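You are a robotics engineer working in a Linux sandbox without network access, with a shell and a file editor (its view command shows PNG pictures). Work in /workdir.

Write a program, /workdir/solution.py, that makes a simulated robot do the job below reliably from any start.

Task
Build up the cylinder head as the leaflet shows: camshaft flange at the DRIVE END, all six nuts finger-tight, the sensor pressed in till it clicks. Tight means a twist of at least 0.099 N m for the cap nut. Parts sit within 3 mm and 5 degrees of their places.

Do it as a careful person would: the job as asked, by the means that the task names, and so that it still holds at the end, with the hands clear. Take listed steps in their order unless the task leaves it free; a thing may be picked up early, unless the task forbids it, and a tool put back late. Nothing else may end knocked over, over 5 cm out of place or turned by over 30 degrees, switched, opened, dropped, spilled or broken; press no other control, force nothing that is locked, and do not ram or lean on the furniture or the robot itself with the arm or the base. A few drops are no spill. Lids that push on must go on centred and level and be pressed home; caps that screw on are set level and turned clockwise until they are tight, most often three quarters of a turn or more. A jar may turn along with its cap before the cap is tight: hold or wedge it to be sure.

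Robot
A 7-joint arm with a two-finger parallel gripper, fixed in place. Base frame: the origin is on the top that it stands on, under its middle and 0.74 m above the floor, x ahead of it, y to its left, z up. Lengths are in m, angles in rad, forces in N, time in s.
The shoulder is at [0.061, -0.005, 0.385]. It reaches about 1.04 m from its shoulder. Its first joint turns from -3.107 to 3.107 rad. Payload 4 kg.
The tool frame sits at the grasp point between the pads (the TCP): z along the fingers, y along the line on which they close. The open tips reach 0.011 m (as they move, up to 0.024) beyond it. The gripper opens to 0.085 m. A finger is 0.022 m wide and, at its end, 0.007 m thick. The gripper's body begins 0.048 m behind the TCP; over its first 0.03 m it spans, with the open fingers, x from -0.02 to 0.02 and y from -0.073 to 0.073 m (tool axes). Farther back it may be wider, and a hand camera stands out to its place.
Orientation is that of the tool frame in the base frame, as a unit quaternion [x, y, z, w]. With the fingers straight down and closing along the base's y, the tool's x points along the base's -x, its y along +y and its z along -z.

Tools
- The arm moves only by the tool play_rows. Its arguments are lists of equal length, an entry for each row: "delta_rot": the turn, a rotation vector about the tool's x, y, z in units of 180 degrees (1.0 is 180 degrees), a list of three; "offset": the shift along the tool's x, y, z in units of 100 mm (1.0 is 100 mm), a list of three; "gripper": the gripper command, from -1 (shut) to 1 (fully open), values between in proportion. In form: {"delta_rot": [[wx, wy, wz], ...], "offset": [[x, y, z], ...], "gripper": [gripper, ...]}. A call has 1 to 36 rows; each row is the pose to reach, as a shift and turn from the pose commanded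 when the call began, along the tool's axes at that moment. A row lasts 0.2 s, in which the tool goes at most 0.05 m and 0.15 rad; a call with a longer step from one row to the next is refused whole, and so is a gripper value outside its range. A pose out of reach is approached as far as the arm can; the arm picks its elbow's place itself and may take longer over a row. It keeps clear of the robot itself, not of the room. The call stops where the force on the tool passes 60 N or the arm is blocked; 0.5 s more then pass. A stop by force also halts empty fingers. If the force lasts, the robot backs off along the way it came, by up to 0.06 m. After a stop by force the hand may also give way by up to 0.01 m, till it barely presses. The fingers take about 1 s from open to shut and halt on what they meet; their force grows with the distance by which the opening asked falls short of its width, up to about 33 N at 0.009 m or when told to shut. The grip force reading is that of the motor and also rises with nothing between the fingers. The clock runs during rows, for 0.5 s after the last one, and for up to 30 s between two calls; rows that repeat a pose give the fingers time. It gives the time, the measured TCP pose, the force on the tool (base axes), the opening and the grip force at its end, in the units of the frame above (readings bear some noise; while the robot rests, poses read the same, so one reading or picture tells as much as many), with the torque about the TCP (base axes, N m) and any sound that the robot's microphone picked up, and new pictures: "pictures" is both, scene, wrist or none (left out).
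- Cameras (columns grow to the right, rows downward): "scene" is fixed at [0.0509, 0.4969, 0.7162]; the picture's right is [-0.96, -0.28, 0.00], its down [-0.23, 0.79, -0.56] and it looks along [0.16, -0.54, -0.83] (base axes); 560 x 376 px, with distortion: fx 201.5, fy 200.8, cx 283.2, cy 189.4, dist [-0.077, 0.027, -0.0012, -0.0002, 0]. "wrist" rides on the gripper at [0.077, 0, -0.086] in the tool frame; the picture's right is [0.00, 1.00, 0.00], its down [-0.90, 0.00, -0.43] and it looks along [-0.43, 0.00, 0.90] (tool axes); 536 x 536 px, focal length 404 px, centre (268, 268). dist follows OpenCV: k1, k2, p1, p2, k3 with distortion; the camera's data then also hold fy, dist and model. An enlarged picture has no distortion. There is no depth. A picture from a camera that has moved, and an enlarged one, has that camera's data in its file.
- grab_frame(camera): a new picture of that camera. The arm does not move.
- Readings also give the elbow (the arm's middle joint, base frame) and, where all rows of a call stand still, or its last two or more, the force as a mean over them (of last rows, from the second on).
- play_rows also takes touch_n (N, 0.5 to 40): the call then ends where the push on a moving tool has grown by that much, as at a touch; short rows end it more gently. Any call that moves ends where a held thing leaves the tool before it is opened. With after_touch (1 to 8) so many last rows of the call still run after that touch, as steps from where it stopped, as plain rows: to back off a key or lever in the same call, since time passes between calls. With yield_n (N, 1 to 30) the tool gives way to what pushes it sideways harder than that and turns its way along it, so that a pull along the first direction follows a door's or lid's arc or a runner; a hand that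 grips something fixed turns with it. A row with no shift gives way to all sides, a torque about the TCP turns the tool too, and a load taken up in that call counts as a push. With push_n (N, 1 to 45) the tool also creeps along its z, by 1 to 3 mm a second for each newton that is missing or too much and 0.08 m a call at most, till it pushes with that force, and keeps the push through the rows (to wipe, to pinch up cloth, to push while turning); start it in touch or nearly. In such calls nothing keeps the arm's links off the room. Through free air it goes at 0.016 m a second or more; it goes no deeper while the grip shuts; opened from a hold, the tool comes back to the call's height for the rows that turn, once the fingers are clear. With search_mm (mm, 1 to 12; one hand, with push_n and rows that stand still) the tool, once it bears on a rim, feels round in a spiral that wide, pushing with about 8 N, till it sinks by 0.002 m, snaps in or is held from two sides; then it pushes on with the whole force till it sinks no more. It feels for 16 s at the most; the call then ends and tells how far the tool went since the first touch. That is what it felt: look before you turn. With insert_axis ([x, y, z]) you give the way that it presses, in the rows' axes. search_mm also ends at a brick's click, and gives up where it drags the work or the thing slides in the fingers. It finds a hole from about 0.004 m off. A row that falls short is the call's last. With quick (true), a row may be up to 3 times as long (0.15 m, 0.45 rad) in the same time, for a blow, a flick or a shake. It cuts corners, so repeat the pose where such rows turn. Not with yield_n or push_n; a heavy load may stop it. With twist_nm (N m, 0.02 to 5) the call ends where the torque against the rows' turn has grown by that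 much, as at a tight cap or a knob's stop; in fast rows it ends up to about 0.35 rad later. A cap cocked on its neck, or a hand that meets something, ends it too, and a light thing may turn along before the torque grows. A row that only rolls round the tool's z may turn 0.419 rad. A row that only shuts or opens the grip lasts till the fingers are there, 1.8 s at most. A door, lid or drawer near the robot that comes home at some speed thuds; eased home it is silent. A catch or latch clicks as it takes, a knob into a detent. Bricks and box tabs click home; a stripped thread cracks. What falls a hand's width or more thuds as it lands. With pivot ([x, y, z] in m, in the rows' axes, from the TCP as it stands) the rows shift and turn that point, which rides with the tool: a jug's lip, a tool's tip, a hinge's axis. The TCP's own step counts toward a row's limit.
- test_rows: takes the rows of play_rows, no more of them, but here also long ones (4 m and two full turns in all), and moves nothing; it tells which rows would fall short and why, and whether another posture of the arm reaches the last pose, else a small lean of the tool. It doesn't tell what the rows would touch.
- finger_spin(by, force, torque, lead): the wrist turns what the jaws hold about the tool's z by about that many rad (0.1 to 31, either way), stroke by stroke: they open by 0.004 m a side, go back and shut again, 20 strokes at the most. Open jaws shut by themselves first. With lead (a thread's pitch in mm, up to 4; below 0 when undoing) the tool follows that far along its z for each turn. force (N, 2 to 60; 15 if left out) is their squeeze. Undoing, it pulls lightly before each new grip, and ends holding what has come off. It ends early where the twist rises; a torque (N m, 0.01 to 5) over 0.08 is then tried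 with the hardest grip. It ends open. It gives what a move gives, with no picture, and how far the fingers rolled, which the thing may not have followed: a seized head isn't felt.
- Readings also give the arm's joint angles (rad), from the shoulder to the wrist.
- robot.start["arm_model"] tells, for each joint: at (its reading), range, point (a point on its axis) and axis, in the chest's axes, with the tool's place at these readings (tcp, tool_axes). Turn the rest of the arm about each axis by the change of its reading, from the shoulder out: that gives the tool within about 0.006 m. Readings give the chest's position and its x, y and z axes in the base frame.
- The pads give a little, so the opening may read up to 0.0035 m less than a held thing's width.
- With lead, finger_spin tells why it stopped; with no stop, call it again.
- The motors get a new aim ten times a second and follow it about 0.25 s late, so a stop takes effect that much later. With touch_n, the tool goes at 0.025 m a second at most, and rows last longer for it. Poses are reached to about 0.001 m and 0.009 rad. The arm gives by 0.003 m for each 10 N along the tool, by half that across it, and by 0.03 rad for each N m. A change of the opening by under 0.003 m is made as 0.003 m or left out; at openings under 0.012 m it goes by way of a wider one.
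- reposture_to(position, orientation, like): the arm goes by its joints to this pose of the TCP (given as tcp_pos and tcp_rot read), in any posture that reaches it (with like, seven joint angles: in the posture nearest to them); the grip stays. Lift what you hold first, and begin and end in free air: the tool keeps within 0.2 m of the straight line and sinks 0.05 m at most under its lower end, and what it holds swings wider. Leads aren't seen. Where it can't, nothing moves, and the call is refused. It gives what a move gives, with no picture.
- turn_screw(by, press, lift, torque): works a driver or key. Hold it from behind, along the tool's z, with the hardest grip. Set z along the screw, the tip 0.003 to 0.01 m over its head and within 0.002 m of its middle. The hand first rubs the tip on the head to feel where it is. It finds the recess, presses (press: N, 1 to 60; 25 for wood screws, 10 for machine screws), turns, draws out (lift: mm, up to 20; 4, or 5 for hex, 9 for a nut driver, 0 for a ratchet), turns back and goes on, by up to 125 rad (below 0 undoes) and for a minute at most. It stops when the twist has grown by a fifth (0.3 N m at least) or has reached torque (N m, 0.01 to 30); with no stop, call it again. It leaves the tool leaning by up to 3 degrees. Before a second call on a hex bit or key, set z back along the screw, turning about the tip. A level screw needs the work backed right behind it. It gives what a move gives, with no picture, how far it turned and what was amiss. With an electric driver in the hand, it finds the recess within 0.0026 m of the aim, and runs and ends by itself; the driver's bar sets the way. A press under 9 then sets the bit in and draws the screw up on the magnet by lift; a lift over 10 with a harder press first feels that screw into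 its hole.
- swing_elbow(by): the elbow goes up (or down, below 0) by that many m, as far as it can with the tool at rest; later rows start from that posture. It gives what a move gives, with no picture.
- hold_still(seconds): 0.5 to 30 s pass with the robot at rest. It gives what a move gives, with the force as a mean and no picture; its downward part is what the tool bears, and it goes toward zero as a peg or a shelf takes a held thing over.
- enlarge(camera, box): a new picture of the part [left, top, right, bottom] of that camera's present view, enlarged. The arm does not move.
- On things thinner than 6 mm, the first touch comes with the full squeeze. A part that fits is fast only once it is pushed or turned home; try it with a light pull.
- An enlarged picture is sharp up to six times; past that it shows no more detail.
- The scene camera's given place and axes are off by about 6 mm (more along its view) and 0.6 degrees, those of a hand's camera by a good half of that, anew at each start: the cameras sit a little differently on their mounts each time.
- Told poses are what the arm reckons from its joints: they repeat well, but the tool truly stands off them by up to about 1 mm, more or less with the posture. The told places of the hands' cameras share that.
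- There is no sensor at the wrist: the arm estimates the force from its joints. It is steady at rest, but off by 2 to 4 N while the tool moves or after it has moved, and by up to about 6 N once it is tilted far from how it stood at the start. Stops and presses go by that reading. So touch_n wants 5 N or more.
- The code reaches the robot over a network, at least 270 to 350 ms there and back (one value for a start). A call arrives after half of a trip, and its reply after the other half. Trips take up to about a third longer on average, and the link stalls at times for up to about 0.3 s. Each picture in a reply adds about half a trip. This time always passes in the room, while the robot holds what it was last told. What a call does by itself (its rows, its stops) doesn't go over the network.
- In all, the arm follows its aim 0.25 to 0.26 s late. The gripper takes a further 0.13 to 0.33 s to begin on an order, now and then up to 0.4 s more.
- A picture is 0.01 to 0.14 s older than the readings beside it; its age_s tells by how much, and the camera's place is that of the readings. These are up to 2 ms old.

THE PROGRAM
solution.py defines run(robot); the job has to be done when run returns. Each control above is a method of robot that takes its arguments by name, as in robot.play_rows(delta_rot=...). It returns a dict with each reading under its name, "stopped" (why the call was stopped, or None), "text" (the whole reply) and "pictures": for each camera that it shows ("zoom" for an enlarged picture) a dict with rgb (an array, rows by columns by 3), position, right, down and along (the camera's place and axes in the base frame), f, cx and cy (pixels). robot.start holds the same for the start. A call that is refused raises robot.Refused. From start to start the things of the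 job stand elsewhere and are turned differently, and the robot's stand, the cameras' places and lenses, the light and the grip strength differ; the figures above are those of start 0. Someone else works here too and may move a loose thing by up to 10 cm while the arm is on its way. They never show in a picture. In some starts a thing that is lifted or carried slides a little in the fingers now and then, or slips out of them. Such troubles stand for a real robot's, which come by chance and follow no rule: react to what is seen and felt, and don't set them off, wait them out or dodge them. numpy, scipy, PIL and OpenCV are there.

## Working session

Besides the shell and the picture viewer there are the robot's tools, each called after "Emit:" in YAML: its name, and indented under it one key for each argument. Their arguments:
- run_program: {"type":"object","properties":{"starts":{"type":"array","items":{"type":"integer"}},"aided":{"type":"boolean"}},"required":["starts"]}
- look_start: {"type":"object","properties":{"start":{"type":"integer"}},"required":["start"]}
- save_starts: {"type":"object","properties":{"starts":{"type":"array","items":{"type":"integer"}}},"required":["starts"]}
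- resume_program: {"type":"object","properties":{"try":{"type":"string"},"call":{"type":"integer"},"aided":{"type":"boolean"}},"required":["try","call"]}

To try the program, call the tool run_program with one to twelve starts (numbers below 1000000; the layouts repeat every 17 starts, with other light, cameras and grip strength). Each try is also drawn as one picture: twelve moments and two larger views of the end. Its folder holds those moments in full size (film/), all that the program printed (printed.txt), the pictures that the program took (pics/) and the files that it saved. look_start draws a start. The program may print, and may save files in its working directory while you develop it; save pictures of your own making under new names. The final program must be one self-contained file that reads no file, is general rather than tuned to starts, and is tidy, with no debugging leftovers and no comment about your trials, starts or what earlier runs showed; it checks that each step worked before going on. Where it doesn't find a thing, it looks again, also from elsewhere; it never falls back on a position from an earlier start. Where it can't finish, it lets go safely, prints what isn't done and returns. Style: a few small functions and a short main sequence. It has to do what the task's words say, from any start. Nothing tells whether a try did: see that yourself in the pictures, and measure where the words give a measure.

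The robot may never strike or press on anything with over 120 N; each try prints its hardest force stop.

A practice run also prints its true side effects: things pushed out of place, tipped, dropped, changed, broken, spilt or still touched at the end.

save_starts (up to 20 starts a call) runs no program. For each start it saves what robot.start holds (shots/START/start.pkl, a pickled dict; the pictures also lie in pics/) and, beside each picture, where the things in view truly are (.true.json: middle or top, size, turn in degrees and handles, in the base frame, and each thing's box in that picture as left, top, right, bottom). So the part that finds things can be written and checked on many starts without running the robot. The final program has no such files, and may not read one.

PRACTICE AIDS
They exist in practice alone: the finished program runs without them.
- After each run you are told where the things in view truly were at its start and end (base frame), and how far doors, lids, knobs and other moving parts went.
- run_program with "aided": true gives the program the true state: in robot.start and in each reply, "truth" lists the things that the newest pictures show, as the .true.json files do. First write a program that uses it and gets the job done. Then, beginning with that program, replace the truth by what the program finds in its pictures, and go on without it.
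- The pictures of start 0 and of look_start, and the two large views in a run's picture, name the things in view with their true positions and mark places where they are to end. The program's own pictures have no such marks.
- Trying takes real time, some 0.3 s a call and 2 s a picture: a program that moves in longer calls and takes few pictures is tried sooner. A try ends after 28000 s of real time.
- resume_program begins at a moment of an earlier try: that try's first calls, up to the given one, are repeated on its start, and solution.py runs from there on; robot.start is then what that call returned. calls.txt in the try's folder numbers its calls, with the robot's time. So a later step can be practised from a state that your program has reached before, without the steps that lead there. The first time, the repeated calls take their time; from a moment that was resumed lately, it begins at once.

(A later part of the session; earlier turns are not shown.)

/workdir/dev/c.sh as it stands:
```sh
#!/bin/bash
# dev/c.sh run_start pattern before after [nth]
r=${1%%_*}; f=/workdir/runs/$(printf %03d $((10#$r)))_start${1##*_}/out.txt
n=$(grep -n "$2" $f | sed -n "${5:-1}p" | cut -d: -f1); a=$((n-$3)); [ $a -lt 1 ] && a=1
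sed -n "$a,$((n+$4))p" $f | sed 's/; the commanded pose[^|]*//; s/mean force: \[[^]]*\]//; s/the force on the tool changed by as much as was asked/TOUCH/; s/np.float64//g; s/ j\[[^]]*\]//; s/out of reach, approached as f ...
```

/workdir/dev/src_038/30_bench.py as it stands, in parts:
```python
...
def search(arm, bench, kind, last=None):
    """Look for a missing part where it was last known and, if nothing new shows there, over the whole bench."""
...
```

Emit:
run_program:
  starts: [103,86,71,75,17,16,5,2,12,13,7,8]

```text
start 103: the program ran to its end; ended at 164 s after 72 calls; force stops 0; side effects: none; picture: runs/039_start103/film.png
truly, at the start (base frame, m): bucket tappet middle [0.36, -0.146, 0.016], turned -60.0 degrees; bucket tappet middle [0.498, -0.02, 0.013], turned 10.0 degrees; bucket tappet middle [0.499, -0.193, 0.013], turned 151.0 degrees; bucket tappet middle [0.427, -0.122, 0.016], turned 80.0 degrees; bucket tappet middle [0.383, -0.271, 0.013], turned -2.0 degrees; bucket tappet middle [0.285, -0.314, 0.013], turned -40.0 degrees; bucket tappet middle [0.172, 0.243, 0.013], turned -22.0 degrees; bucket tappet middle [0.145, -0.138, 0.013], turned -25.0 degrees; camshaft middle [0.393, 0.177, 0.034], turned 86.0 degrees; bearing cap middle [0.306, 0.686, 0.013], turned 124.0 degrees; bearing cap middle [0.098, 0.549, 0.011], turned 0.0 degrees; bearing cap middle [0.359, 0.536, 0.014], turned 172.0 degrees; camshaft sensor middle [0.208, -0.041, 0.014], turned 121.0 degrees; camshaft rest middle [0.393, 0.187, 0.019], turned 86.0 degrees
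truly, at the end (base frame, m): bucket tappet middle [0.498, -0.02, 0.013], turned 10.0 degrees; bucket tappet middle [0.499, -0.193, 0.013], turned 151.0 degrees; bucket tappet middle [0.383, -0.271, 0.013], turned -2.0 degrees; bucket tappet middle [0.172, 0.243, 0.013], turned -22.0 degrees; bucket tappet middle [0.145, -0.138, 0.013], turned -25.0 degrees; camshaft middle [0.275, 0.197, 0.131], turned 90.0 degrees; bearing cap middle [0.306, 0.686, 0.013], turned 124.0 degrees; bearing cap middle [0.098, 0.549, 0.011], turned 0.0 degrees; bearing cap middle [0.359, 0.536, 0.014], turned 172.0 degrees; cap nut middle [0.315, 0.445, 0.006], turned -127.0 degrees; cap nut middle [0.259, 0.493, 0.009], turned 175.0 degrees; cap nut middle [0.245, 0.535, 0.009], turned -104.0 degrees; cap nut middle [0.313, 0.532, 0.009], turned -76.0 degrees; cap nut middle [0.251, 0.622, 0.009], turned 171.0 degrees; cap nut middle [0.304, 0.59, 0.009], turned 102.0 degrees; camshaft rest middle [0.393, 0.187, 0.019], turned 86.0 degrees
The cylinder head is built up.
 real 384 calls 72

start 86: the program ran to its end; ended at 158 s after 70 calls; force stops 0; side effects: none; picture: runs/039_start86/film.png
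truly, at the start (base frame, m): bucket tappet middle [0.36, -0.147, 0.016], turned -60.0 degrees; bucket tappet middle [0.498, -0.02, 0.013], turned 10.0 degrees; bucket tappet middle [0.499, -0.193, 0.013], turned 151.0 degrees; bucket tappet middle [0.426, -0.122, 0.016], turned 80.0 degrees; bucket tappet middle [0.383, -0.271, 0.013], turned -2.0 degrees; bucket tappet middle [0.285, -0.314, 0.013], turned -40.0 degrees; bucket tappet middle [0.172, 0.243, 0.013], turned -22.0 degrees; bucket tappet middle [0.145, -0.138, 0.013], turned -25.0 degrees; camshaft middle [0.393, 0.177, 0.034], turned 86.0 degrees; bearing cap middle [0.306, 0.686, 0.013], turned 124.0 degrees; bearing cap middle [0.099, 0.549, 0.011], turned 0.0 degrees; bearing cap middle [0.359, 0.536, 0.014], turned 172.0 degrees; cap nut middle [0.315, 0.445, 0.006], turned -127.0 degrees; cap nut middle [0.259, 0.493, 0.009], turned 175.0 degrees; cap nut middle [0.245, 0.535, 0.009], turned -104.0 degrees; cap nut middle [0.313, 0.532, 0.009], turned -76.0 degrees
truly, at the end (base frame, m): bucket tappet middle [0.498, -0.02, 0.013], turned 10.0 degrees; bucket tappet middle [0.172, 0.243, 0.013], turned -22.0 degrees; bucket tappet middle [0.145, -0.138, 0.013], turned -25.0 degrees; camshaft middle [0.275, 0.197, 0.131], turned 90.0 degrees; bearing cap middle [0.306, 0.686, 0.013], turned 124.0 degrees; bearing cap middle [0.099, 0.549, 0.011], turned 0.0 degrees; bearing cap middle [0.359, 0.536, 0.014], turned 172.0 degrees; cap nut middle [0.315, 0.445, 0.006], turned -127.0 degrees; cap nut middle [0.259, 0.493, 0.009], turned 175.0 degrees; cap nut middle [0.245, 0.535, 0.009], turned -104.0 degrees; cap nut middle [0.313, 0.532, 0.009], turned -76.0 degrees; cap nut middle [0.251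, 0.622, 0.009], turned 171.0 degrees; cap nut middle [0.304, 0.59, 0.009], turned 102.0 degrees; camshaft rest middle [0.393, 0.187, 0.019], turned 86.0 degrees
The cylinder head is built up.
 real 368 calls 70

start 71: the program ran to its end; ended at 174 s after 77 calls; force stops 0; side effects: none; picture: runs/039_start71/film.png
truly, at the start (base frame, m): bucket tappet middle [0.554, -0.235, 0.013], turned -45.0 degrees; bucket tappet middle [0.403, -0.119, 0.016], turned 9.0 degrees; bucket tappet middle [0.228, -0.089, 0.013], turned 43.0 degrees; bucket tappet middle [0.273, -0.354, 0.013], turned -27.0 degrees; bucket tappet middle [0.418, -0.191, 0.016], turned -12.0 degrees; bucket tappet middle [0.547, -0.119, 0.013], turned 39.0 degrees; bucket tappet middle [0.393, -0.247, 0.016], turned -26.0 degrees; bucket tappet middle [0.461, -0.346, 0.013], turned -126.0 degrees; camshaft middle [0.519, 0.188, 0.034], turned 91.0 degrees; bearing cap middle [0.16, 0.58, 0.011], turned -20.0 degrees; bearing cap middle [0.466, 0.487, 0.014], turned 33.0 degrees; bearing cap middle [0.398, 0.402, 0.013], turned -62.0 degrees; cap nut middle [0.295, 0.492, 0.009], turned 114.0 degrees; cap nut middle [0.128, 0.381, 0.006], turned -72.0 degrees; cap nut middle [0.407, 0.47, 0.009], turned 145.0 degrees; cap nut middle [0.38, 0.567, 0.009], turned 35.0 degrees
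truly, at the end (base frame, m): bucket tappet middle [0.554, -0.235, 0.013], turned -45.0 degrees; bucket tappet middle [0.403, -0.119, 0.016], turned 9.0 degrees; bucket tappet middle [0.418, -0.191, 0.016], turned -12.0 degrees; bucket tappet middle [0.547, -0.119, 0.013], turned 39.0 degrees; bucket tappet middle [0.393, -0.247, 0.016], turned -26.0 degrees; bucket tappet middle [0.461, -0.346, 0.013], turned -126.0 degrees; camshaft middle [0.325, 0.148, 0.131], turned 90.0 degrees; bearing cap middle [0.16, 0.58, 0.011], turned -20.0 degrees; bearing cap middle [0.466, 0.487, 0.014], turned 33.0 degrees; bearing cap middle [0.398, 0.402, 0.013], turned -62.0 degrees; cap nut middle [0.295, 0.492, 0.009], turned 114.0 degrees; cap nut middle [0.128, 0.381, 0.006], turned -72.0 degrees; cap nut middle [0.407, 0.47, 0.009], turned 145.0 degrees; cap nut middle [0.38, 0.567, 0.009], turned 35.0 degrees; cap nut middle [0.354, 0.619, 0.006], turned -173.0 degrees; cap nut middle [0.234, 0.527, 0.006], turned 93.0 degrees
The cylinder head is built up.
 real 292 calls 77

start 75: the program ran to its end; ended at 159 s after 71 calls; force stops 0; side effects: none; picture: runs/039_start75/film.png
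truly, at the start (base frame, m): bucket tappet middle [0.449, -0.026, 0.016], turned 147.0 degrees; bucket tappet middle [0.2, -0.011, 0.013], turned -89.0 degrees; bucket tappet middle [0.41, 0.052, 0.013], turned -152.0 degrees; bucket tappet middle [0.357, -0.23, 0.013], turned -48.0 degrees; bucket tappet middle [0.427, -0.094, 0.016], turned -123.0 degrees; bucket tappet middle [0.529, -0.073, 0.015], turned -171.0 degrees; bucket tappet middle [0.36, -0.142, 0.016], turned 124.0 degrees; bucket tappet middle [0.413, 0.136, 0.013], turned 13.0 degrees; camshaft middle [0.506, 0.24, 0.034], turned 86.0 degrees; bearing cap middle [0.45, 0.517, 0.013], turned 23.0 degrees; bearing cap middle [0.181, 0.38, 0.011], turned -94.0 degrees; bearing cap middle [0.402, 0.791, 0.011], turned -165.0 degrees; cap nut middle [0.508, 0.733, 0.006], turned -47.0 degrees; cap nut middle [0.187, 0.735, 0.006], turned -50.0 degrees; camshaft sensor middle [0.32, -0.082, 0.014], turned -3.0 degrees; sensor stand middle [0.342, -0.027, 0.012], turned 90.0 degrees
truly, at the end (base frame, m): bucket tappet middle [0.449, -0.026, 0.016], turned 147.0 degrees; bucket tappet middle [0.2, -0.011, 0.013], turned -89.0 degrees; bucket tappet middle [0.41, 0.052, 0.013], turned -152.0 degrees; bucket tappet middle [0.357, -0.23, 0.013], turned -48.0 degrees; bucket tappet middle [0.529, -0.073, 0.015], turned -171.0 degrees; bucket tappet middle [0.36, -0.142, 0.016], turned 124.0 degrees; bucket tappet middle [0.413, 0.136, 0.013], turned 13.0 degrees; camshaft middle [0.325, 0.247, 0.131], turned 90.0 degrees; bearing cap middle [0.45, 0.517, 0.013], turned 23.0 degrees; bearing cap middle [0.181, 0.38, 0.011], turned -94.0 degrees; bearing cap middle [0.402, 0.791, 0.011], turned -165.0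 degrees; cap nut middle [0.329, 0.59, 0.009], turned 85.0 degrees; cap nut middle [0.373, 0.549, 0.009], turned 88.0 degrees; cap nut middle [0.37, 0.638, 0.009], turned 141.0 degrees; cap nut middle [0.393, 0.585, 0.009], turned -93.0 degrees; cap nut middle [0.508, 0.733, 0.006], turned -47.0 degrees
The cylinder head is built up.
 real 358 calls 71

start 17: the program ran to its end; ended at 218 s after 92 calls; force stops 0; side effects: none; picture: runs/039_start17/film.png
truly, at the start (base frame, m): bucket tappet middle [0.505, -0.169, 0.016], turned -159.0 degrees; bucket tappet middle [0.389, -0.349, 0.013], turned -80.0 degrees; bucket tappet middle [0.433, -0.189, 0.016], turned -93.0 degrees; bucket tappet middle [0.312, -0.278, 0.016], turned -126.0 degrees; bucket tappet middle [0.276, -0.183, 0.016], turned 174.0 degrees; bucket tappet middle [0.54, -0.277, 0.013], turned 99.0 degrees; bucket tappet middle [0.366, -0.203, 0.016], turned 55.0 degrees; bucket tappet middle [0.452, -0.247, 0.016], turned 88.0 degrees; camshaft middle [0.487, 0.122, 0.034], turned 86.0 degrees; bearing cap middle [0.505, 0.463, 0.014], turned -74.0 degrees; bearing cap middle [0.279, 0.572, 0.014], turned -102.0 degrees; bearing cap middle [0.464, 0.544, 0.014], turned 39.0 degrees; cap nut middle [0.419, 0.482, 0.009], turned -143.0 degrees; cap nut middle [0.317, 0.483, 0.009], turned -24.0 degrees; cap nut middle [0.306, 0.519, 0.009], turned 104.0 degrees; cap nut middle [0.295, 0.638, 0.006], turned -93.0 degrees
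truly, at the end (base frame, m): bucket tappet middle [0.325, 0.012, 0.092], turned 124.0 degrees; bucket tappet middle [0.389, -0.349, 0.013], turned -80.0 degrees; bucket tappet middle [0.433, -0.189, 0.016], turned -93.0 degrees; bucket tappet middle [0.312, -0.278, 0.016], turned -126.0 degrees; bucket tappet middle [0.276, -0.183, 0.016], turned 174.0 degrees; bucket tappet middle [0.452, -0.247, 0.016], turned 88.0 degrees; camshaft middle [0.325, 0.147, 0.131], turned 90.0 degrees; bearing cap middle [0.505, 0.463, 0.014], turned -74.0 degrees; bearing cap middle [0.279, 0.572, 0.014], turned -102.0 degrees; bearing cap middle [0.464, 0.544, 0.014], turned 39.0 degrees; cap nut middle [0.419, 0.482, 0.009], turned -143.0 degrees; cap nut middle [0.317, 0.483, 0.009], turned -24.0 degrees; cap nut middle [0.306, 0.519, 0.009], turned 104.0 degrees; cap nut middle [0.295, 0.638, 0.006], turned -93.0 degrees; cap nut middle [0.487, 0.653, 0.006], turned -98.0 degrees; cap nut middle [0.348, 0.691, 0.006], turned -27.0 degrees
the tappet did not come up with the fingers; trying again
The cylinder head is built up.
 real 404 calls 92

start 16: the program ran to its end; ended at 161 s after 72 calls; force stops 0; side effects: none; picture: runs/039_start16/film.png
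truly, at the start (base frame, m): bucket tappet middle [0.178, -0.209, 0.013], turned 43.0 degrees; bucket tappet middle [0.439, -0.268, 0.013], turned 122.0 degrees; bucket tappet middle [0.467, -0.116, 0.016], turned 12.0 degrees; bucket tappet middle [0.201, -0.056, 0.013], turned 96.0 degrees; bucket tappet middle [0.369, -0.139, 0.016], turned -6.0 degrees; bucket tappet middle [0.291, -0.293, 0.013], turned -177.0 degrees; bucket tappet middle [0.487, -0.333, 0.013], turned 42.0 degrees; bucket tappet middle [0.369, -0.283, 0.013], turned 66.0 degrees; camshaft middle [0.506, 0.197, 0.034], turned 85.0 degrees; bearing cap middle [0.366, 0.514, 0.014], turned 156.0 degrees; bearing cap middle [0.478, 0.722, 0.011], turned -119.0 degrees; bearing cap middle [0.473, 0.624, 0.014], turned 180.0 degrees; cap nut middle [0.461, 0.553, 0.009], turned 129.0 degrees; cap nut middle [0.309, 0.521, 0.009], turned 3.0 degrees; cap nut middle [0.447, 0.506, 0.009], turned 13.0 degrees; cap nut middle [0.369, 0.576, 0.009], turned 95.0 degrees
truly, at the end (base frame, m): bucket tappet middle [0.178, -0.209, 0.013], turned 43.0 degrees; bucket tappet middle [0.439, -0.268, 0.013], turned 122.0 degrees; bucket tappet middle [0.325, 0.062, 0.092], turned 86.0 degrees; bucket tappet middle [0.201, -0.056, 0.013], turned 96.0 degrees; bucket tappet middle [0.369, -0.139, 0.016], turned -6.0 degrees; bucket tappet middle [0.291, -0.293, 0.013], turned -177.0 degrees; bucket tappet middle [0.487, -0.333, 0.013], turned 42.0 degrees; bucket tappet middle [0.369, -0.283, 0.013], turned 66.0 degrees; camshaft middle [0.325, 0.197, 0.131], turned 90.0 degrees; bearing cap middle [0.366, 0.514, 0.014], turned 156.0 degrees; bearing cap middle [0.478, 0.722, 0.011], turned -119.0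 degrees; bearing cap middle [0.473, 0.624, 0.014], turned 180.0 degrees; cap nut middle [0.461, 0.553, 0.009], turned 129.0 degrees; cap nut middle [0.309, 0.521, 0.009], turned 3.0 degrees; cap nut middle [0.447, 0.506, 0.009], turned 13.0 degrees; cap nut middle [0.369, 0.576, 0.009], turned 95.0 degrees
The cylinder head is built up.
 real 359 calls 72

start 5: the program ran to its end; ended at 158 s after 70 calls; force stops 0; side effects: none; picture: runs/039_start5/film.png
truly, at the start (base frame, m): bucket tappet middle [0.35, -0.085, 0.016], turned 35.0 degrees; bucket tappet middle [0.349, -0.184, 0.016], turned -6.0 degrees; bucket tappet middle [0.356, -0.279, 0.013], turned -125.0 degrees; bucket tappet middle [0.408, -0.023, 0.013], turned 139.0 degrees; bucket tappet middle [0.443, -0.273, 0.013], turned -67.0 degrees; bucket tappet middle [0.306, -0.265, 0.013], turned 1.0 degrees; bucket tappet middle [0.195, -0.11, 0.014], turned -38.0 degrees; bucket tappet middle [0.242, -0.255, 0.015], turned 90.0 degrees; camshaft middle [0.502, 0.21, 0.021], turned 92.0 degrees; bearing cap middle [0.359, 0.44, 0.013], turned 10.0 degrees; bearing cap middle [0.288, 0.679, 0.013], turned 148.0 degrees; bearing cap middle [0.189, 0.5, 0.011], turned -5.0 degrees; cap nut middle [0.367, 0.653, 0.009], turned -81.0 degrees; camshaft sensor middle [0.389, 0.087, 0.011], turned -38.0 degrees; camshaft rest middle [0.44, 0.211, 0.019], turned 90.0 degrees; sensor stand middle [0.292, -0.077, 0.012], turned 90.0 degrees
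truly, at the end (base frame, m): bucket tappet middle [0.356, -0.279, 0.013], turned -125.0 degrees; bucket tappet middle [0.408, -0.023, 0.013], turned 139.0 degrees; bucket tappet middle [0.443, -0.273, 0.013], turned -67.0 degrees; camshaft middle [0.275, 0.197, 0.131], turned 90.0 degrees; bearing cap middle [0.359, 0.44, 0.013], turned 10.0 degrees; bearing cap middle [0.288, 0.679, 0.013], turned 148.0 degrees; bearing cap middle [0.189, 0.5, 0.011], turned -5.0 degrees; cap nut middle [0.401, 0.441, 0.006], turned -21.0 degrees; cap nut middle [0.305, 0.439, 0.006], turned 34.0 degrees; cap nut middle [0.332, 0.537, 0.009], turned 104.0 degrees; cap nut middle [0.241, 0.536, 0.009], turned -131.0 degrees; cap nut middle [0.367, 0.653, 0.009], turned -81.0 degrees; cap nut middle [0.247, 0.592, 0.009], turned 172.0 degrees; camshaft sensor middle [0.389, 0.087, 0.011], turned -38.0 degrees; camshaft rest middle [0.44, 0.211, 0.019], turned 90.0 degrees; cylinder head leaflet middle [-0.019, 0.54, 0.133], turned 90.0 degrees
The cylinder head is built up.
 real 373 calls 70

start 2: the program ran to its end; ended at 164 s after 71 calls; force stops 0; side effects: none; picture: runs/039_start2/film.png
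truly, at the start (base frame, m): bucket tappet middle [0.245, -0.166, 0.016], turned -172.0 degrees; bucket tappet middle [0.382, -0.226, 0.016], turned 163.0 degrees; bucket tappet middle [0.141, -0.119, 0.013], turned 46.0 degrees; bucket tappet middle [0.446, -0.327, 0.013], turned 39.0 degrees; bucket tappet middle [0.285, -0.238, 0.016], turned 20.0 degrees; bucket tappet middle [0.172, -0.318, 0.013], turned -23.0 degrees; camshaft middle [0.409, 0.182, 0.034], turned 89.0 degrees; bearing cap middle [0.384, 0.729, 0.011], turned -10.0 degrees; bearing cap middle [0.423, 0.504, 0.014], turned 154.0 degrees; bearing cap middle [0.17, 0.428, 0.011], turned 167.0 degrees; cap nut middle [0.338, 0.535, 0.009], turned 132.0 degrees; cap nut middle [0.247, 0.568, 0.009], turned 144.0 degrees; cap nut middle [0.393, 0.575, 0.009], turned -180.0 degrees; cap nut middle [0.311, 0.613, 0.009], turned -13.0 degrees; cap nut middle [0.353, 0.595, 0.009], turned -138.0 degrees; cap nut middle [0.223, 0.693, 0.006], turned -173.0 degrees
truly, at the end (base frame, m): bucket tappet middle [0.245, -0.166, 0.016], turned -172.0 degrees; bucket tappet middle [0.382, -0.226, 0.016], turned 163.0 degrees; bucket tappet middle [0.141, -0.119, 0.013], turned 46.0 degrees; bucket tappet middle [0.275, 0.062, 0.092], turned 159.0 degrees; bucket tappet middle [0.285, -0.238, 0.016], turned 20.0 degrees; bucket tappet middle [0.172, -0.318, 0.013], turned -23.0 degrees; camshaft middle [0.275, 0.197, 0.131], turned 90.0 degrees; bearing cap middle [0.384, 0.729, 0.011], turned -10.0 degrees; bearing cap middle [0.423, 0.504, 0.014], turned 154.0 degrees; bearing cap middle [0.17, 0.428, 0.011], turned 167.0 degrees; cap nut middle [0.338, 0.535, 0.009], turned 132.0 degrees; cap nut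 middle [0.247, 0.568, 0.009], turned 144.0 degrees; cap nut middle [0.393, 0.575, 0.009], turned -180.0 degrees; cap nut middle [0.311, 0.613, 0.009], turned -13.0 degrees; cap nut middle [0.353, 0.595, 0.009], turned -138.0 degrees; cap nut middle [0.223, 0.693, 0.006], turned -173.0 degrees
The cylinder head is built up.
 real 376 calls 71

start 12: the program ran to its end; ended at 160 s after 72 calls; force stops 0; side effects: none; picture: runs/039_start12/film.png
truly, at the start (base frame, m): bucket tappet middle [0.121, -0.492, 0.013], turned 4.0 degrees; bucket tappet middle [0.274, -0.424, 0.016], turned -104.0 degrees; bucket tappet middle [0.196, -0.312, 0.016], turned -26.0 degrees; bucket tappet middle [0.248, -0.342, 0.016], turned -95.0 degrees; bucket tappet middle [0.116, -0.279, 0.016], turned -139.0 degrees; bucket tappet middle [0.052, -0.386, 0.013], turned 74.0 degrees; bucket tappet middle [0.202, -0.526, 0.013], turned 177.0 degrees; bucket tappet middle [0.146, -0.385, 0.016], turned 9.0 degrees; camshaft middle [0.513, -0.149, 0.034], turned 38.0 degrees; bearing cap middle [0.888, 0.218, 0.011], turned -111.0 degrees; bearing cap middle [0.73, 0.339, 0.011], turned -75.0 degrees; bearing cap middle [0.827, 0.135, 0.014], turned -8.0 degrees; cap nut middle [0.719, -0.001, 0.007], turned 144.0 degrees; cap nut middle [0.675, 0.09, 0.009], turned 101.0 degrees; cap nut middle [0.758, 0.08, 0.009], turned -94.0 degrees; cap nut middle [0.707, 0.109, 0.009], turned -103.0 degrees
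truly, at the end (base frame, m): bucket tappet middle [0.121, -0.492, 0.013], turned 4.0 degrees; bucket tappet middle [0.274, -0.424, 0.016], turned -104.0 degrees; bucket tappet middle [0.196, -0.312, 0.016], turned -26.0 degrees; bucket tappet middle [0.248, -0.342, 0.016], turned -95.0 degrees; bucket tappet middle [0.116, -0.279, 0.016], turned -139.0 degrees; bucket tappet middle [0.309, -0.151, 0.092], turned -167.0 degrees; bucket tappet middle [0.202, -0.526, 0.013], turned 177.0 degrees; bucket tappet middle [0.146, -0.385, 0.016], turned 9.0 degrees; camshaft middle [0.405, -0.055, 0.131], turned 45.0 degrees; bearing cap middle [0.888, 0.218, 0.011], turned -111.0 degrees; bearing cap middle [0.73, 0.339, 0.011], turned -75.0 degrees; bearing cap middle [0.827, 0.135, 0.014], turned -8.0 degrees; cap nut middle [0.719, -0.001, 0.007], turned 144.0 degrees; cap nut middle [0.675, 0.09, 0.009], turned 101.0 degrees; cap nut middle [0.758, 0.08, 0.009], turned -94.0 degrees; cap nut middle [0.707, 0.109, 0.009], turned -103.0 degrees
The cylinder head is built up.
 real 362 calls 72

start 13: the program ran to its end; ended at 159 s after 69 calls; force stops 0; side effects: none; picture: runs/039_start13/film.png
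truly, at the start (base frame, m): bucket tappet middle [0.134, -0.263, 0.016], turned -75.0 degrees; bucket tappet middle [0.288, -0.361, 0.016], turned 114.0 degrees; bucket tappet middle [0.224, -0.288, 0.016], turned -87.0 degrees; bucket tappet middle [0.109, -0.427, 0.013], turned -171.0 degrees; bucket tappet middle [0.018, -0.261, 0.013], turned -128.0 degrees; bucket tappet middle [0.19, -0.237, 0.016], turned 124.0 degrees; bucket tappet middle [0.37, -0.219, 0.013], turned 160.0 degrees; bucket tappet middle [0.219, -0.181, 0.016], turned 24.0 degrees; camshaft middle [0.576, -0.117, 0.034], turned 45.0 degrees; bearing cap middle [0.634, 0.288, 0.013], turned 70.0 degrees; bearing cap middle [0.816, 0.143, 0.014], turned 35.0 degrees; bearing cap middle [0.836, 0.339, 0.011], turned -145.0 degrees; cap nut middle [0.677, 0.183, 0.009], turned 18.0 degrees; cap nut middle [0.624, 0.193, 0.009], turned 19.0 degrees; cap nut middle [0.769, 0.105, 0.009], turned -5.0 degrees; cap nut middle [0.734, 0.187, 0.009], turned 8.0 degrees
truly, at the end (base frame, m): bucket tappet middle [0.134, -0.263, 0.016], turned -75.0 degrees; bucket tappet middle [0.288, -0.361, 0.016], turned 114.0 degrees; bucket tappet middle [0.224, -0.288, 0.016], turned -87.0 degrees; bucket tappet middle [0.109, -0.427, 0.013], turned -171.0 degrees; bucket tappet middle [0.344, -0.116, 0.092], turned 16.0 degrees; bucket tappet middle [0.19, -0.237, 0.016], turned 124.0 degrees; bucket tappet middle [0.219, -0.181, 0.016], turned 24.0 degrees; camshaft middle [0.44, -0.02, 0.131], turned 45.0 degrees; bearing cap middle [0.634, 0.288, 0.013], turned 70.0 degrees; bearing cap middle [0.816, 0.143, 0.014], turned 35.0 degrees; bearing cap middle [0.836, 0.339, 0.011], turned -145.0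 degrees; cap nut middle [0.677, 0.183, 0.009], turned 18.0 degrees; cap nut middle [0.624, 0.193, 0.009], turned 19.0 degrees; cap nut middle [0.769, 0.105, 0.009], turned -5.0 degrees; cap nut middle [0.734, 0.187, 0.009], turned 8.0 degrees; cap nut middle [0.793, 0.211, 0.009], turned 88.0 degrees
The cylinder head is built up.
 real 304 calls 69

start 7: the program ran to its end; ended at 164 s after 70 calls; force stops 0; side effects: none; picture: runs/039_start7/film.png
truly, at the start (base frame, m): bucket tappet middle [0.449, -0.026, 0.016], turned 147.0 degrees; bucket tappet middle [0.2, -0.011, 0.013], turned -89.0 degrees; bucket tappet middle [0.41, 0.052, 0.013], turned -152.0 degrees; bucket tappet middle [0.357, -0.23, 0.013], turned -48.0 degrees; bucket tappet middle [0.427, -0.094, 0.016], turned -123.0 degrees; bucket tappet middle [0.529, -0.073, 0.015], turned -171.0 degrees; bucket tappet middle [0.36, -0.142, 0.016], turned 124.0 degrees; bucket tappet middle [0.413, 0.136, 0.013], turned 13.0 degrees; camshaft middle [0.506, 0.24, 0.034], turned 86.0 degrees; bearing cap middle [0.45, 0.517, 0.013], turned 23.0 degrees; bearing cap middle [0.181, 0.38, 0.011], turned -94.0 degrees; bearing cap middle [0.402, 0.791, 0.011], turned -165.0 degrees; cap nut middle [0.373, 0.549, 0.009], turned 88.0 degrees; cap nut middle [0.187, 0.735, 0.006], turned -50.0 degrees; camshaft sensor middle [0.32, -0.082, 0.014], turned -3.0 degrees; camshaft rest middle [0.507, 0.25, 0.019], turned 86.0 degrees
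truly, at the end (base frame, m): bucket tappet middle [0.2, -0.011, 0.013], turned -89.0 degrees; bucket tappet middle [0.529, -0.073, 0.015], turned -171.0 degrees; camshaft middle [0.325, 0.247, 0.131], turned 90.0 degrees; bearing cap middle [0.45, 0.517, 0.013], turned 23.0 degrees; bearing cap middle [0.181, 0.38, 0.011], turned -94.0 degrees; bearing cap middle [0.402, 0.791, 0.011], turned -165.0 degrees; cap nut middle [0.329, 0.59, 0.009], turned 85.0 degrees; cap nut middle [0.373, 0.549, 0.009], turned 88.0 degrees; cap nut middle [0.37, 0.638, 0.009], turned 141.0 degrees; cap nut middle [0.393, 0.585, 0.009], turned -93.0 degrees; cap nut middle [0.187, 0.735, 0.006], turned -50.0 degrees; camshaft rest middle [0.506, 0.25, 0.019], turned 86.0 degrees; cylinder head leaflet middle [-0.037, 0.465, 0.133], turned 80.0 degrees
The cylinder head is built up.
 real 351 calls 70

start 8: the program ran to its end; ended at 155 s after 66 calls; force stops 0; side effects: none; picture: runs/039_start8/film.png
truly, at the start (base frame, m): bucket tappet middle [0.418, -0.262, 0.013], turned -104.0 degrees; bucket tappet middle [0.435, -0.099, 0.016], turned -57.0 degrees; bucket tappet middle [0.328, -0.083, 0.016], turned -120.0 degrees; bucket tappet middle [0.414, 0.023, 0.013], turned 174.0 degrees; bucket tappet middle [0.514, -0.245, 0.013], turned -21.0 degrees; bucket tappet middle [0.27, -0.265, 0.013], turned -116.0 degrees; bucket tappet middle [0.166, -0.115, 0.013], turned -45.0 degrees; bucket tappet middle [0.429, 0.164, 0.013], turned 107.0 degrees; camshaft middle [0.506, 0.246, 0.034], turned 93.0 degrees; bearing cap middle [0.242, 0.698, 0.013], turned 42.0 degrees; bearing cap middle [0.359, 0.754, 0.011], turned 178.0 degrees; bearing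 cap middle [0.415, 0.49, 0.013], turned 14.0 degrees; cap nut middle [0.309, 0.667, 0.009], turned 174.0 degrees; cap nut middle [0.176, 0.625, 0.006], turned -157.0 degrees; camshaft sensor middle [0.237, 0.031, 0.011], turned -132.0 degrees; sensor stand middle [0.342, -0.027, 0.012], turned 90.0 degrees
truly, at the end (base frame, m): bucket tappet middle [0.166, -0.115, 0.013], turned -45.0 degrees; camshaft middle [0.325, 0.247, 0.131], turned 90.0 degrees; bearing cap middle [0.242, 0.698, 0.013], turned 42.0 degrees; bearing cap middle [0.359, 0.754, 0.011], turned 178.0 degrees; bearing cap middle [0.415, 0.49, 0.013], turned 14.0 degrees; cap nut middle [0.458, 0.567, 0.009], turned 80.0 degrees; cap nut middle [0.287, 0.577, 0.009], turned 3.0 degrees; cap nut middle [0.309, 0.667, 0.009], turned 174.0 degrees; cap nut middle [0.176, 0.625, 0.006], turned -157.0 degrees; cap nut middle [0.343, 0.549, 0.009], turned -49.0 degrees; camshaft sensor middle [0.237, 0.031, 0.011], turned -132.0 degrees; camshaft rest middle [0.505, 0.256, 0.019], turned 93.0 degrees; cylinder head leaflet middle [0.003, 0.619, 0.133], turned 85.0 degrees
The cylinder head is built up.
 real 331 calls 66
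```

```bash
cd /workdir && python3 - <<'E'
import glob,re
for f in sorted(glob.glob('runs/039_start*/out.txt')):
    L=open(f).read().split('\n')
    cam=False
    for i,l in enumerate(L):
        if l.startswith(' plan '): cam='camshaft' in l
        if cam and ('feel<insert' in l or '<ease_in' in l):
            held=[x for x in L[max(0,i-4):i] if x.startswith(' held')]
            m=re.search(r'(\w+<\w+).*H\[([^\]]*)\] L(\d+) F\[([^\]]*)\] w([\d.]+)',l)
            print(f[5:-8],*m.groups(),held[-1] if held else '')
E
W=150 dev/c.sh 39_17 'did not come up' 9 8
```

```text
039_start103 feel<insert -21.9,-0.1,144.3 0 -2,2,-7 21.1  held [-11,-6,-22]
039_start12 feel<insert -21.1,-0.8,147.8 1 0,0,-11 21.3  held [-12,-4,-22]
039_start12 feel<ease_in -21.3,-0.2,144.3 0 0,0,-10 21.3  held [-12,-4,-22]
039_start13 feel<insert -21.8,0.2,143.6 0 -1,0,-6 21.2  held [-13,0,-23]
039_start16 feel<insert -22.2,-0.4,144.4 0 0,3,-11 21.2  held [-13,0,-22]
039_start17 feel<insert -21.8,-0.2,143.2 0 -1,0,-8 21.3  held [-12,0,-22]
039_start2 feel<insert -21.9,0.5,144.4 0 2,0,-6 21.1  held [-11,-5,-22]
039_start5 feel<insert -21.8,-0.3,147.2 0 -1,-2,-8 21.3  held [-16,0,-22]
039_start7 feel<insert -21.8,-0.5,144.4 0 -2,0,-8 21.3  held [-12,-1,-22]
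039_start71 feel<insert -22.4,-0.1,144.1 0 -2,0,-12 21.2  held [-12,0,-22]
039_start75 feel<insert -21.9,-0.2,144.5 0 1,-2,-8 21.3  held [-13,0,-21]
039_start8 feel<insert -21.4,0.4,144.8 0 -2,1,-10 21.1  held [-13,0,-22]
039_start86 feel<insert -21.7,-0.1,144.6 0 1,0,-10 21.1  held [-12,-6,-21]
 locate tappet q0 [-329,-180,18] ax[0,0,100] s0.65 d[0,0,2,0,0,-5]
 locate tappet q2 [-329,-181,18] ax[0,0,-100] s0.59 d[1,0,2,0,0,-2]
 find tappet:  q0 [-329,-180,17] ax[0,0,100] s0.64
  [33] move<grasp  n1 t95 H[-328.4,-180.6,86.1] L0 F[-2,-1,2] w47.3 e-2 
  [34] feel<grasp touch_n=8 n3 t96 H[-328.7,-180.6,60.6] L0 F[-1,1,3] w47.3 e-2 
  [35] feel<grasp touch_n=8 n2 t98 H[-328.5,-180.4,45.3] L0 F[-2,1,2] w47.3 e-2 
  [36] grip<grasp  n1 t101 H[-329.0,-181.0,45.7] L0 F[-1,1,0] w0.0 e-2 
  [37] grip<let_go  n1 t102 H[-328.9,-180.9,45.5] L0 F[-1,1,0] w46.8 e-2 
  [38] move<let_go  n2 t104 H[-329.0,-179.1,101.0] L0 F[-2,-2,1] w46.8 e-3 
the tappet did not come up with the fingers; trying again
  [39] feel<fit_part touch_n=25 n6 t107 H[-329.3,-180.2,155.6] L0 F[-1,-1,1] w46.8 e-3 
  [40] travel<view_spot  n6 t109 H[-243.0,-148.0,229.8] L26 F[-1,-1,1] w85.1 e-1 
  [41] pic 16 view_spot
  [42] travel<view_spot  n6 t112 H[-393.7,-151.5,229.1] L25 F[-2,2,1] w85.1 e-2 
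  [43] pic 17 view_spot
  [44] travel<view_spot  n5 t114 H[-318.4,-209.2,228.8] L25 F[-4,-1,1] w85.1 e-2 
  [45] pic 18 view_spot
 find tappet:  q0 [-302,-92,16] ax[0,0,100] s0.66
```

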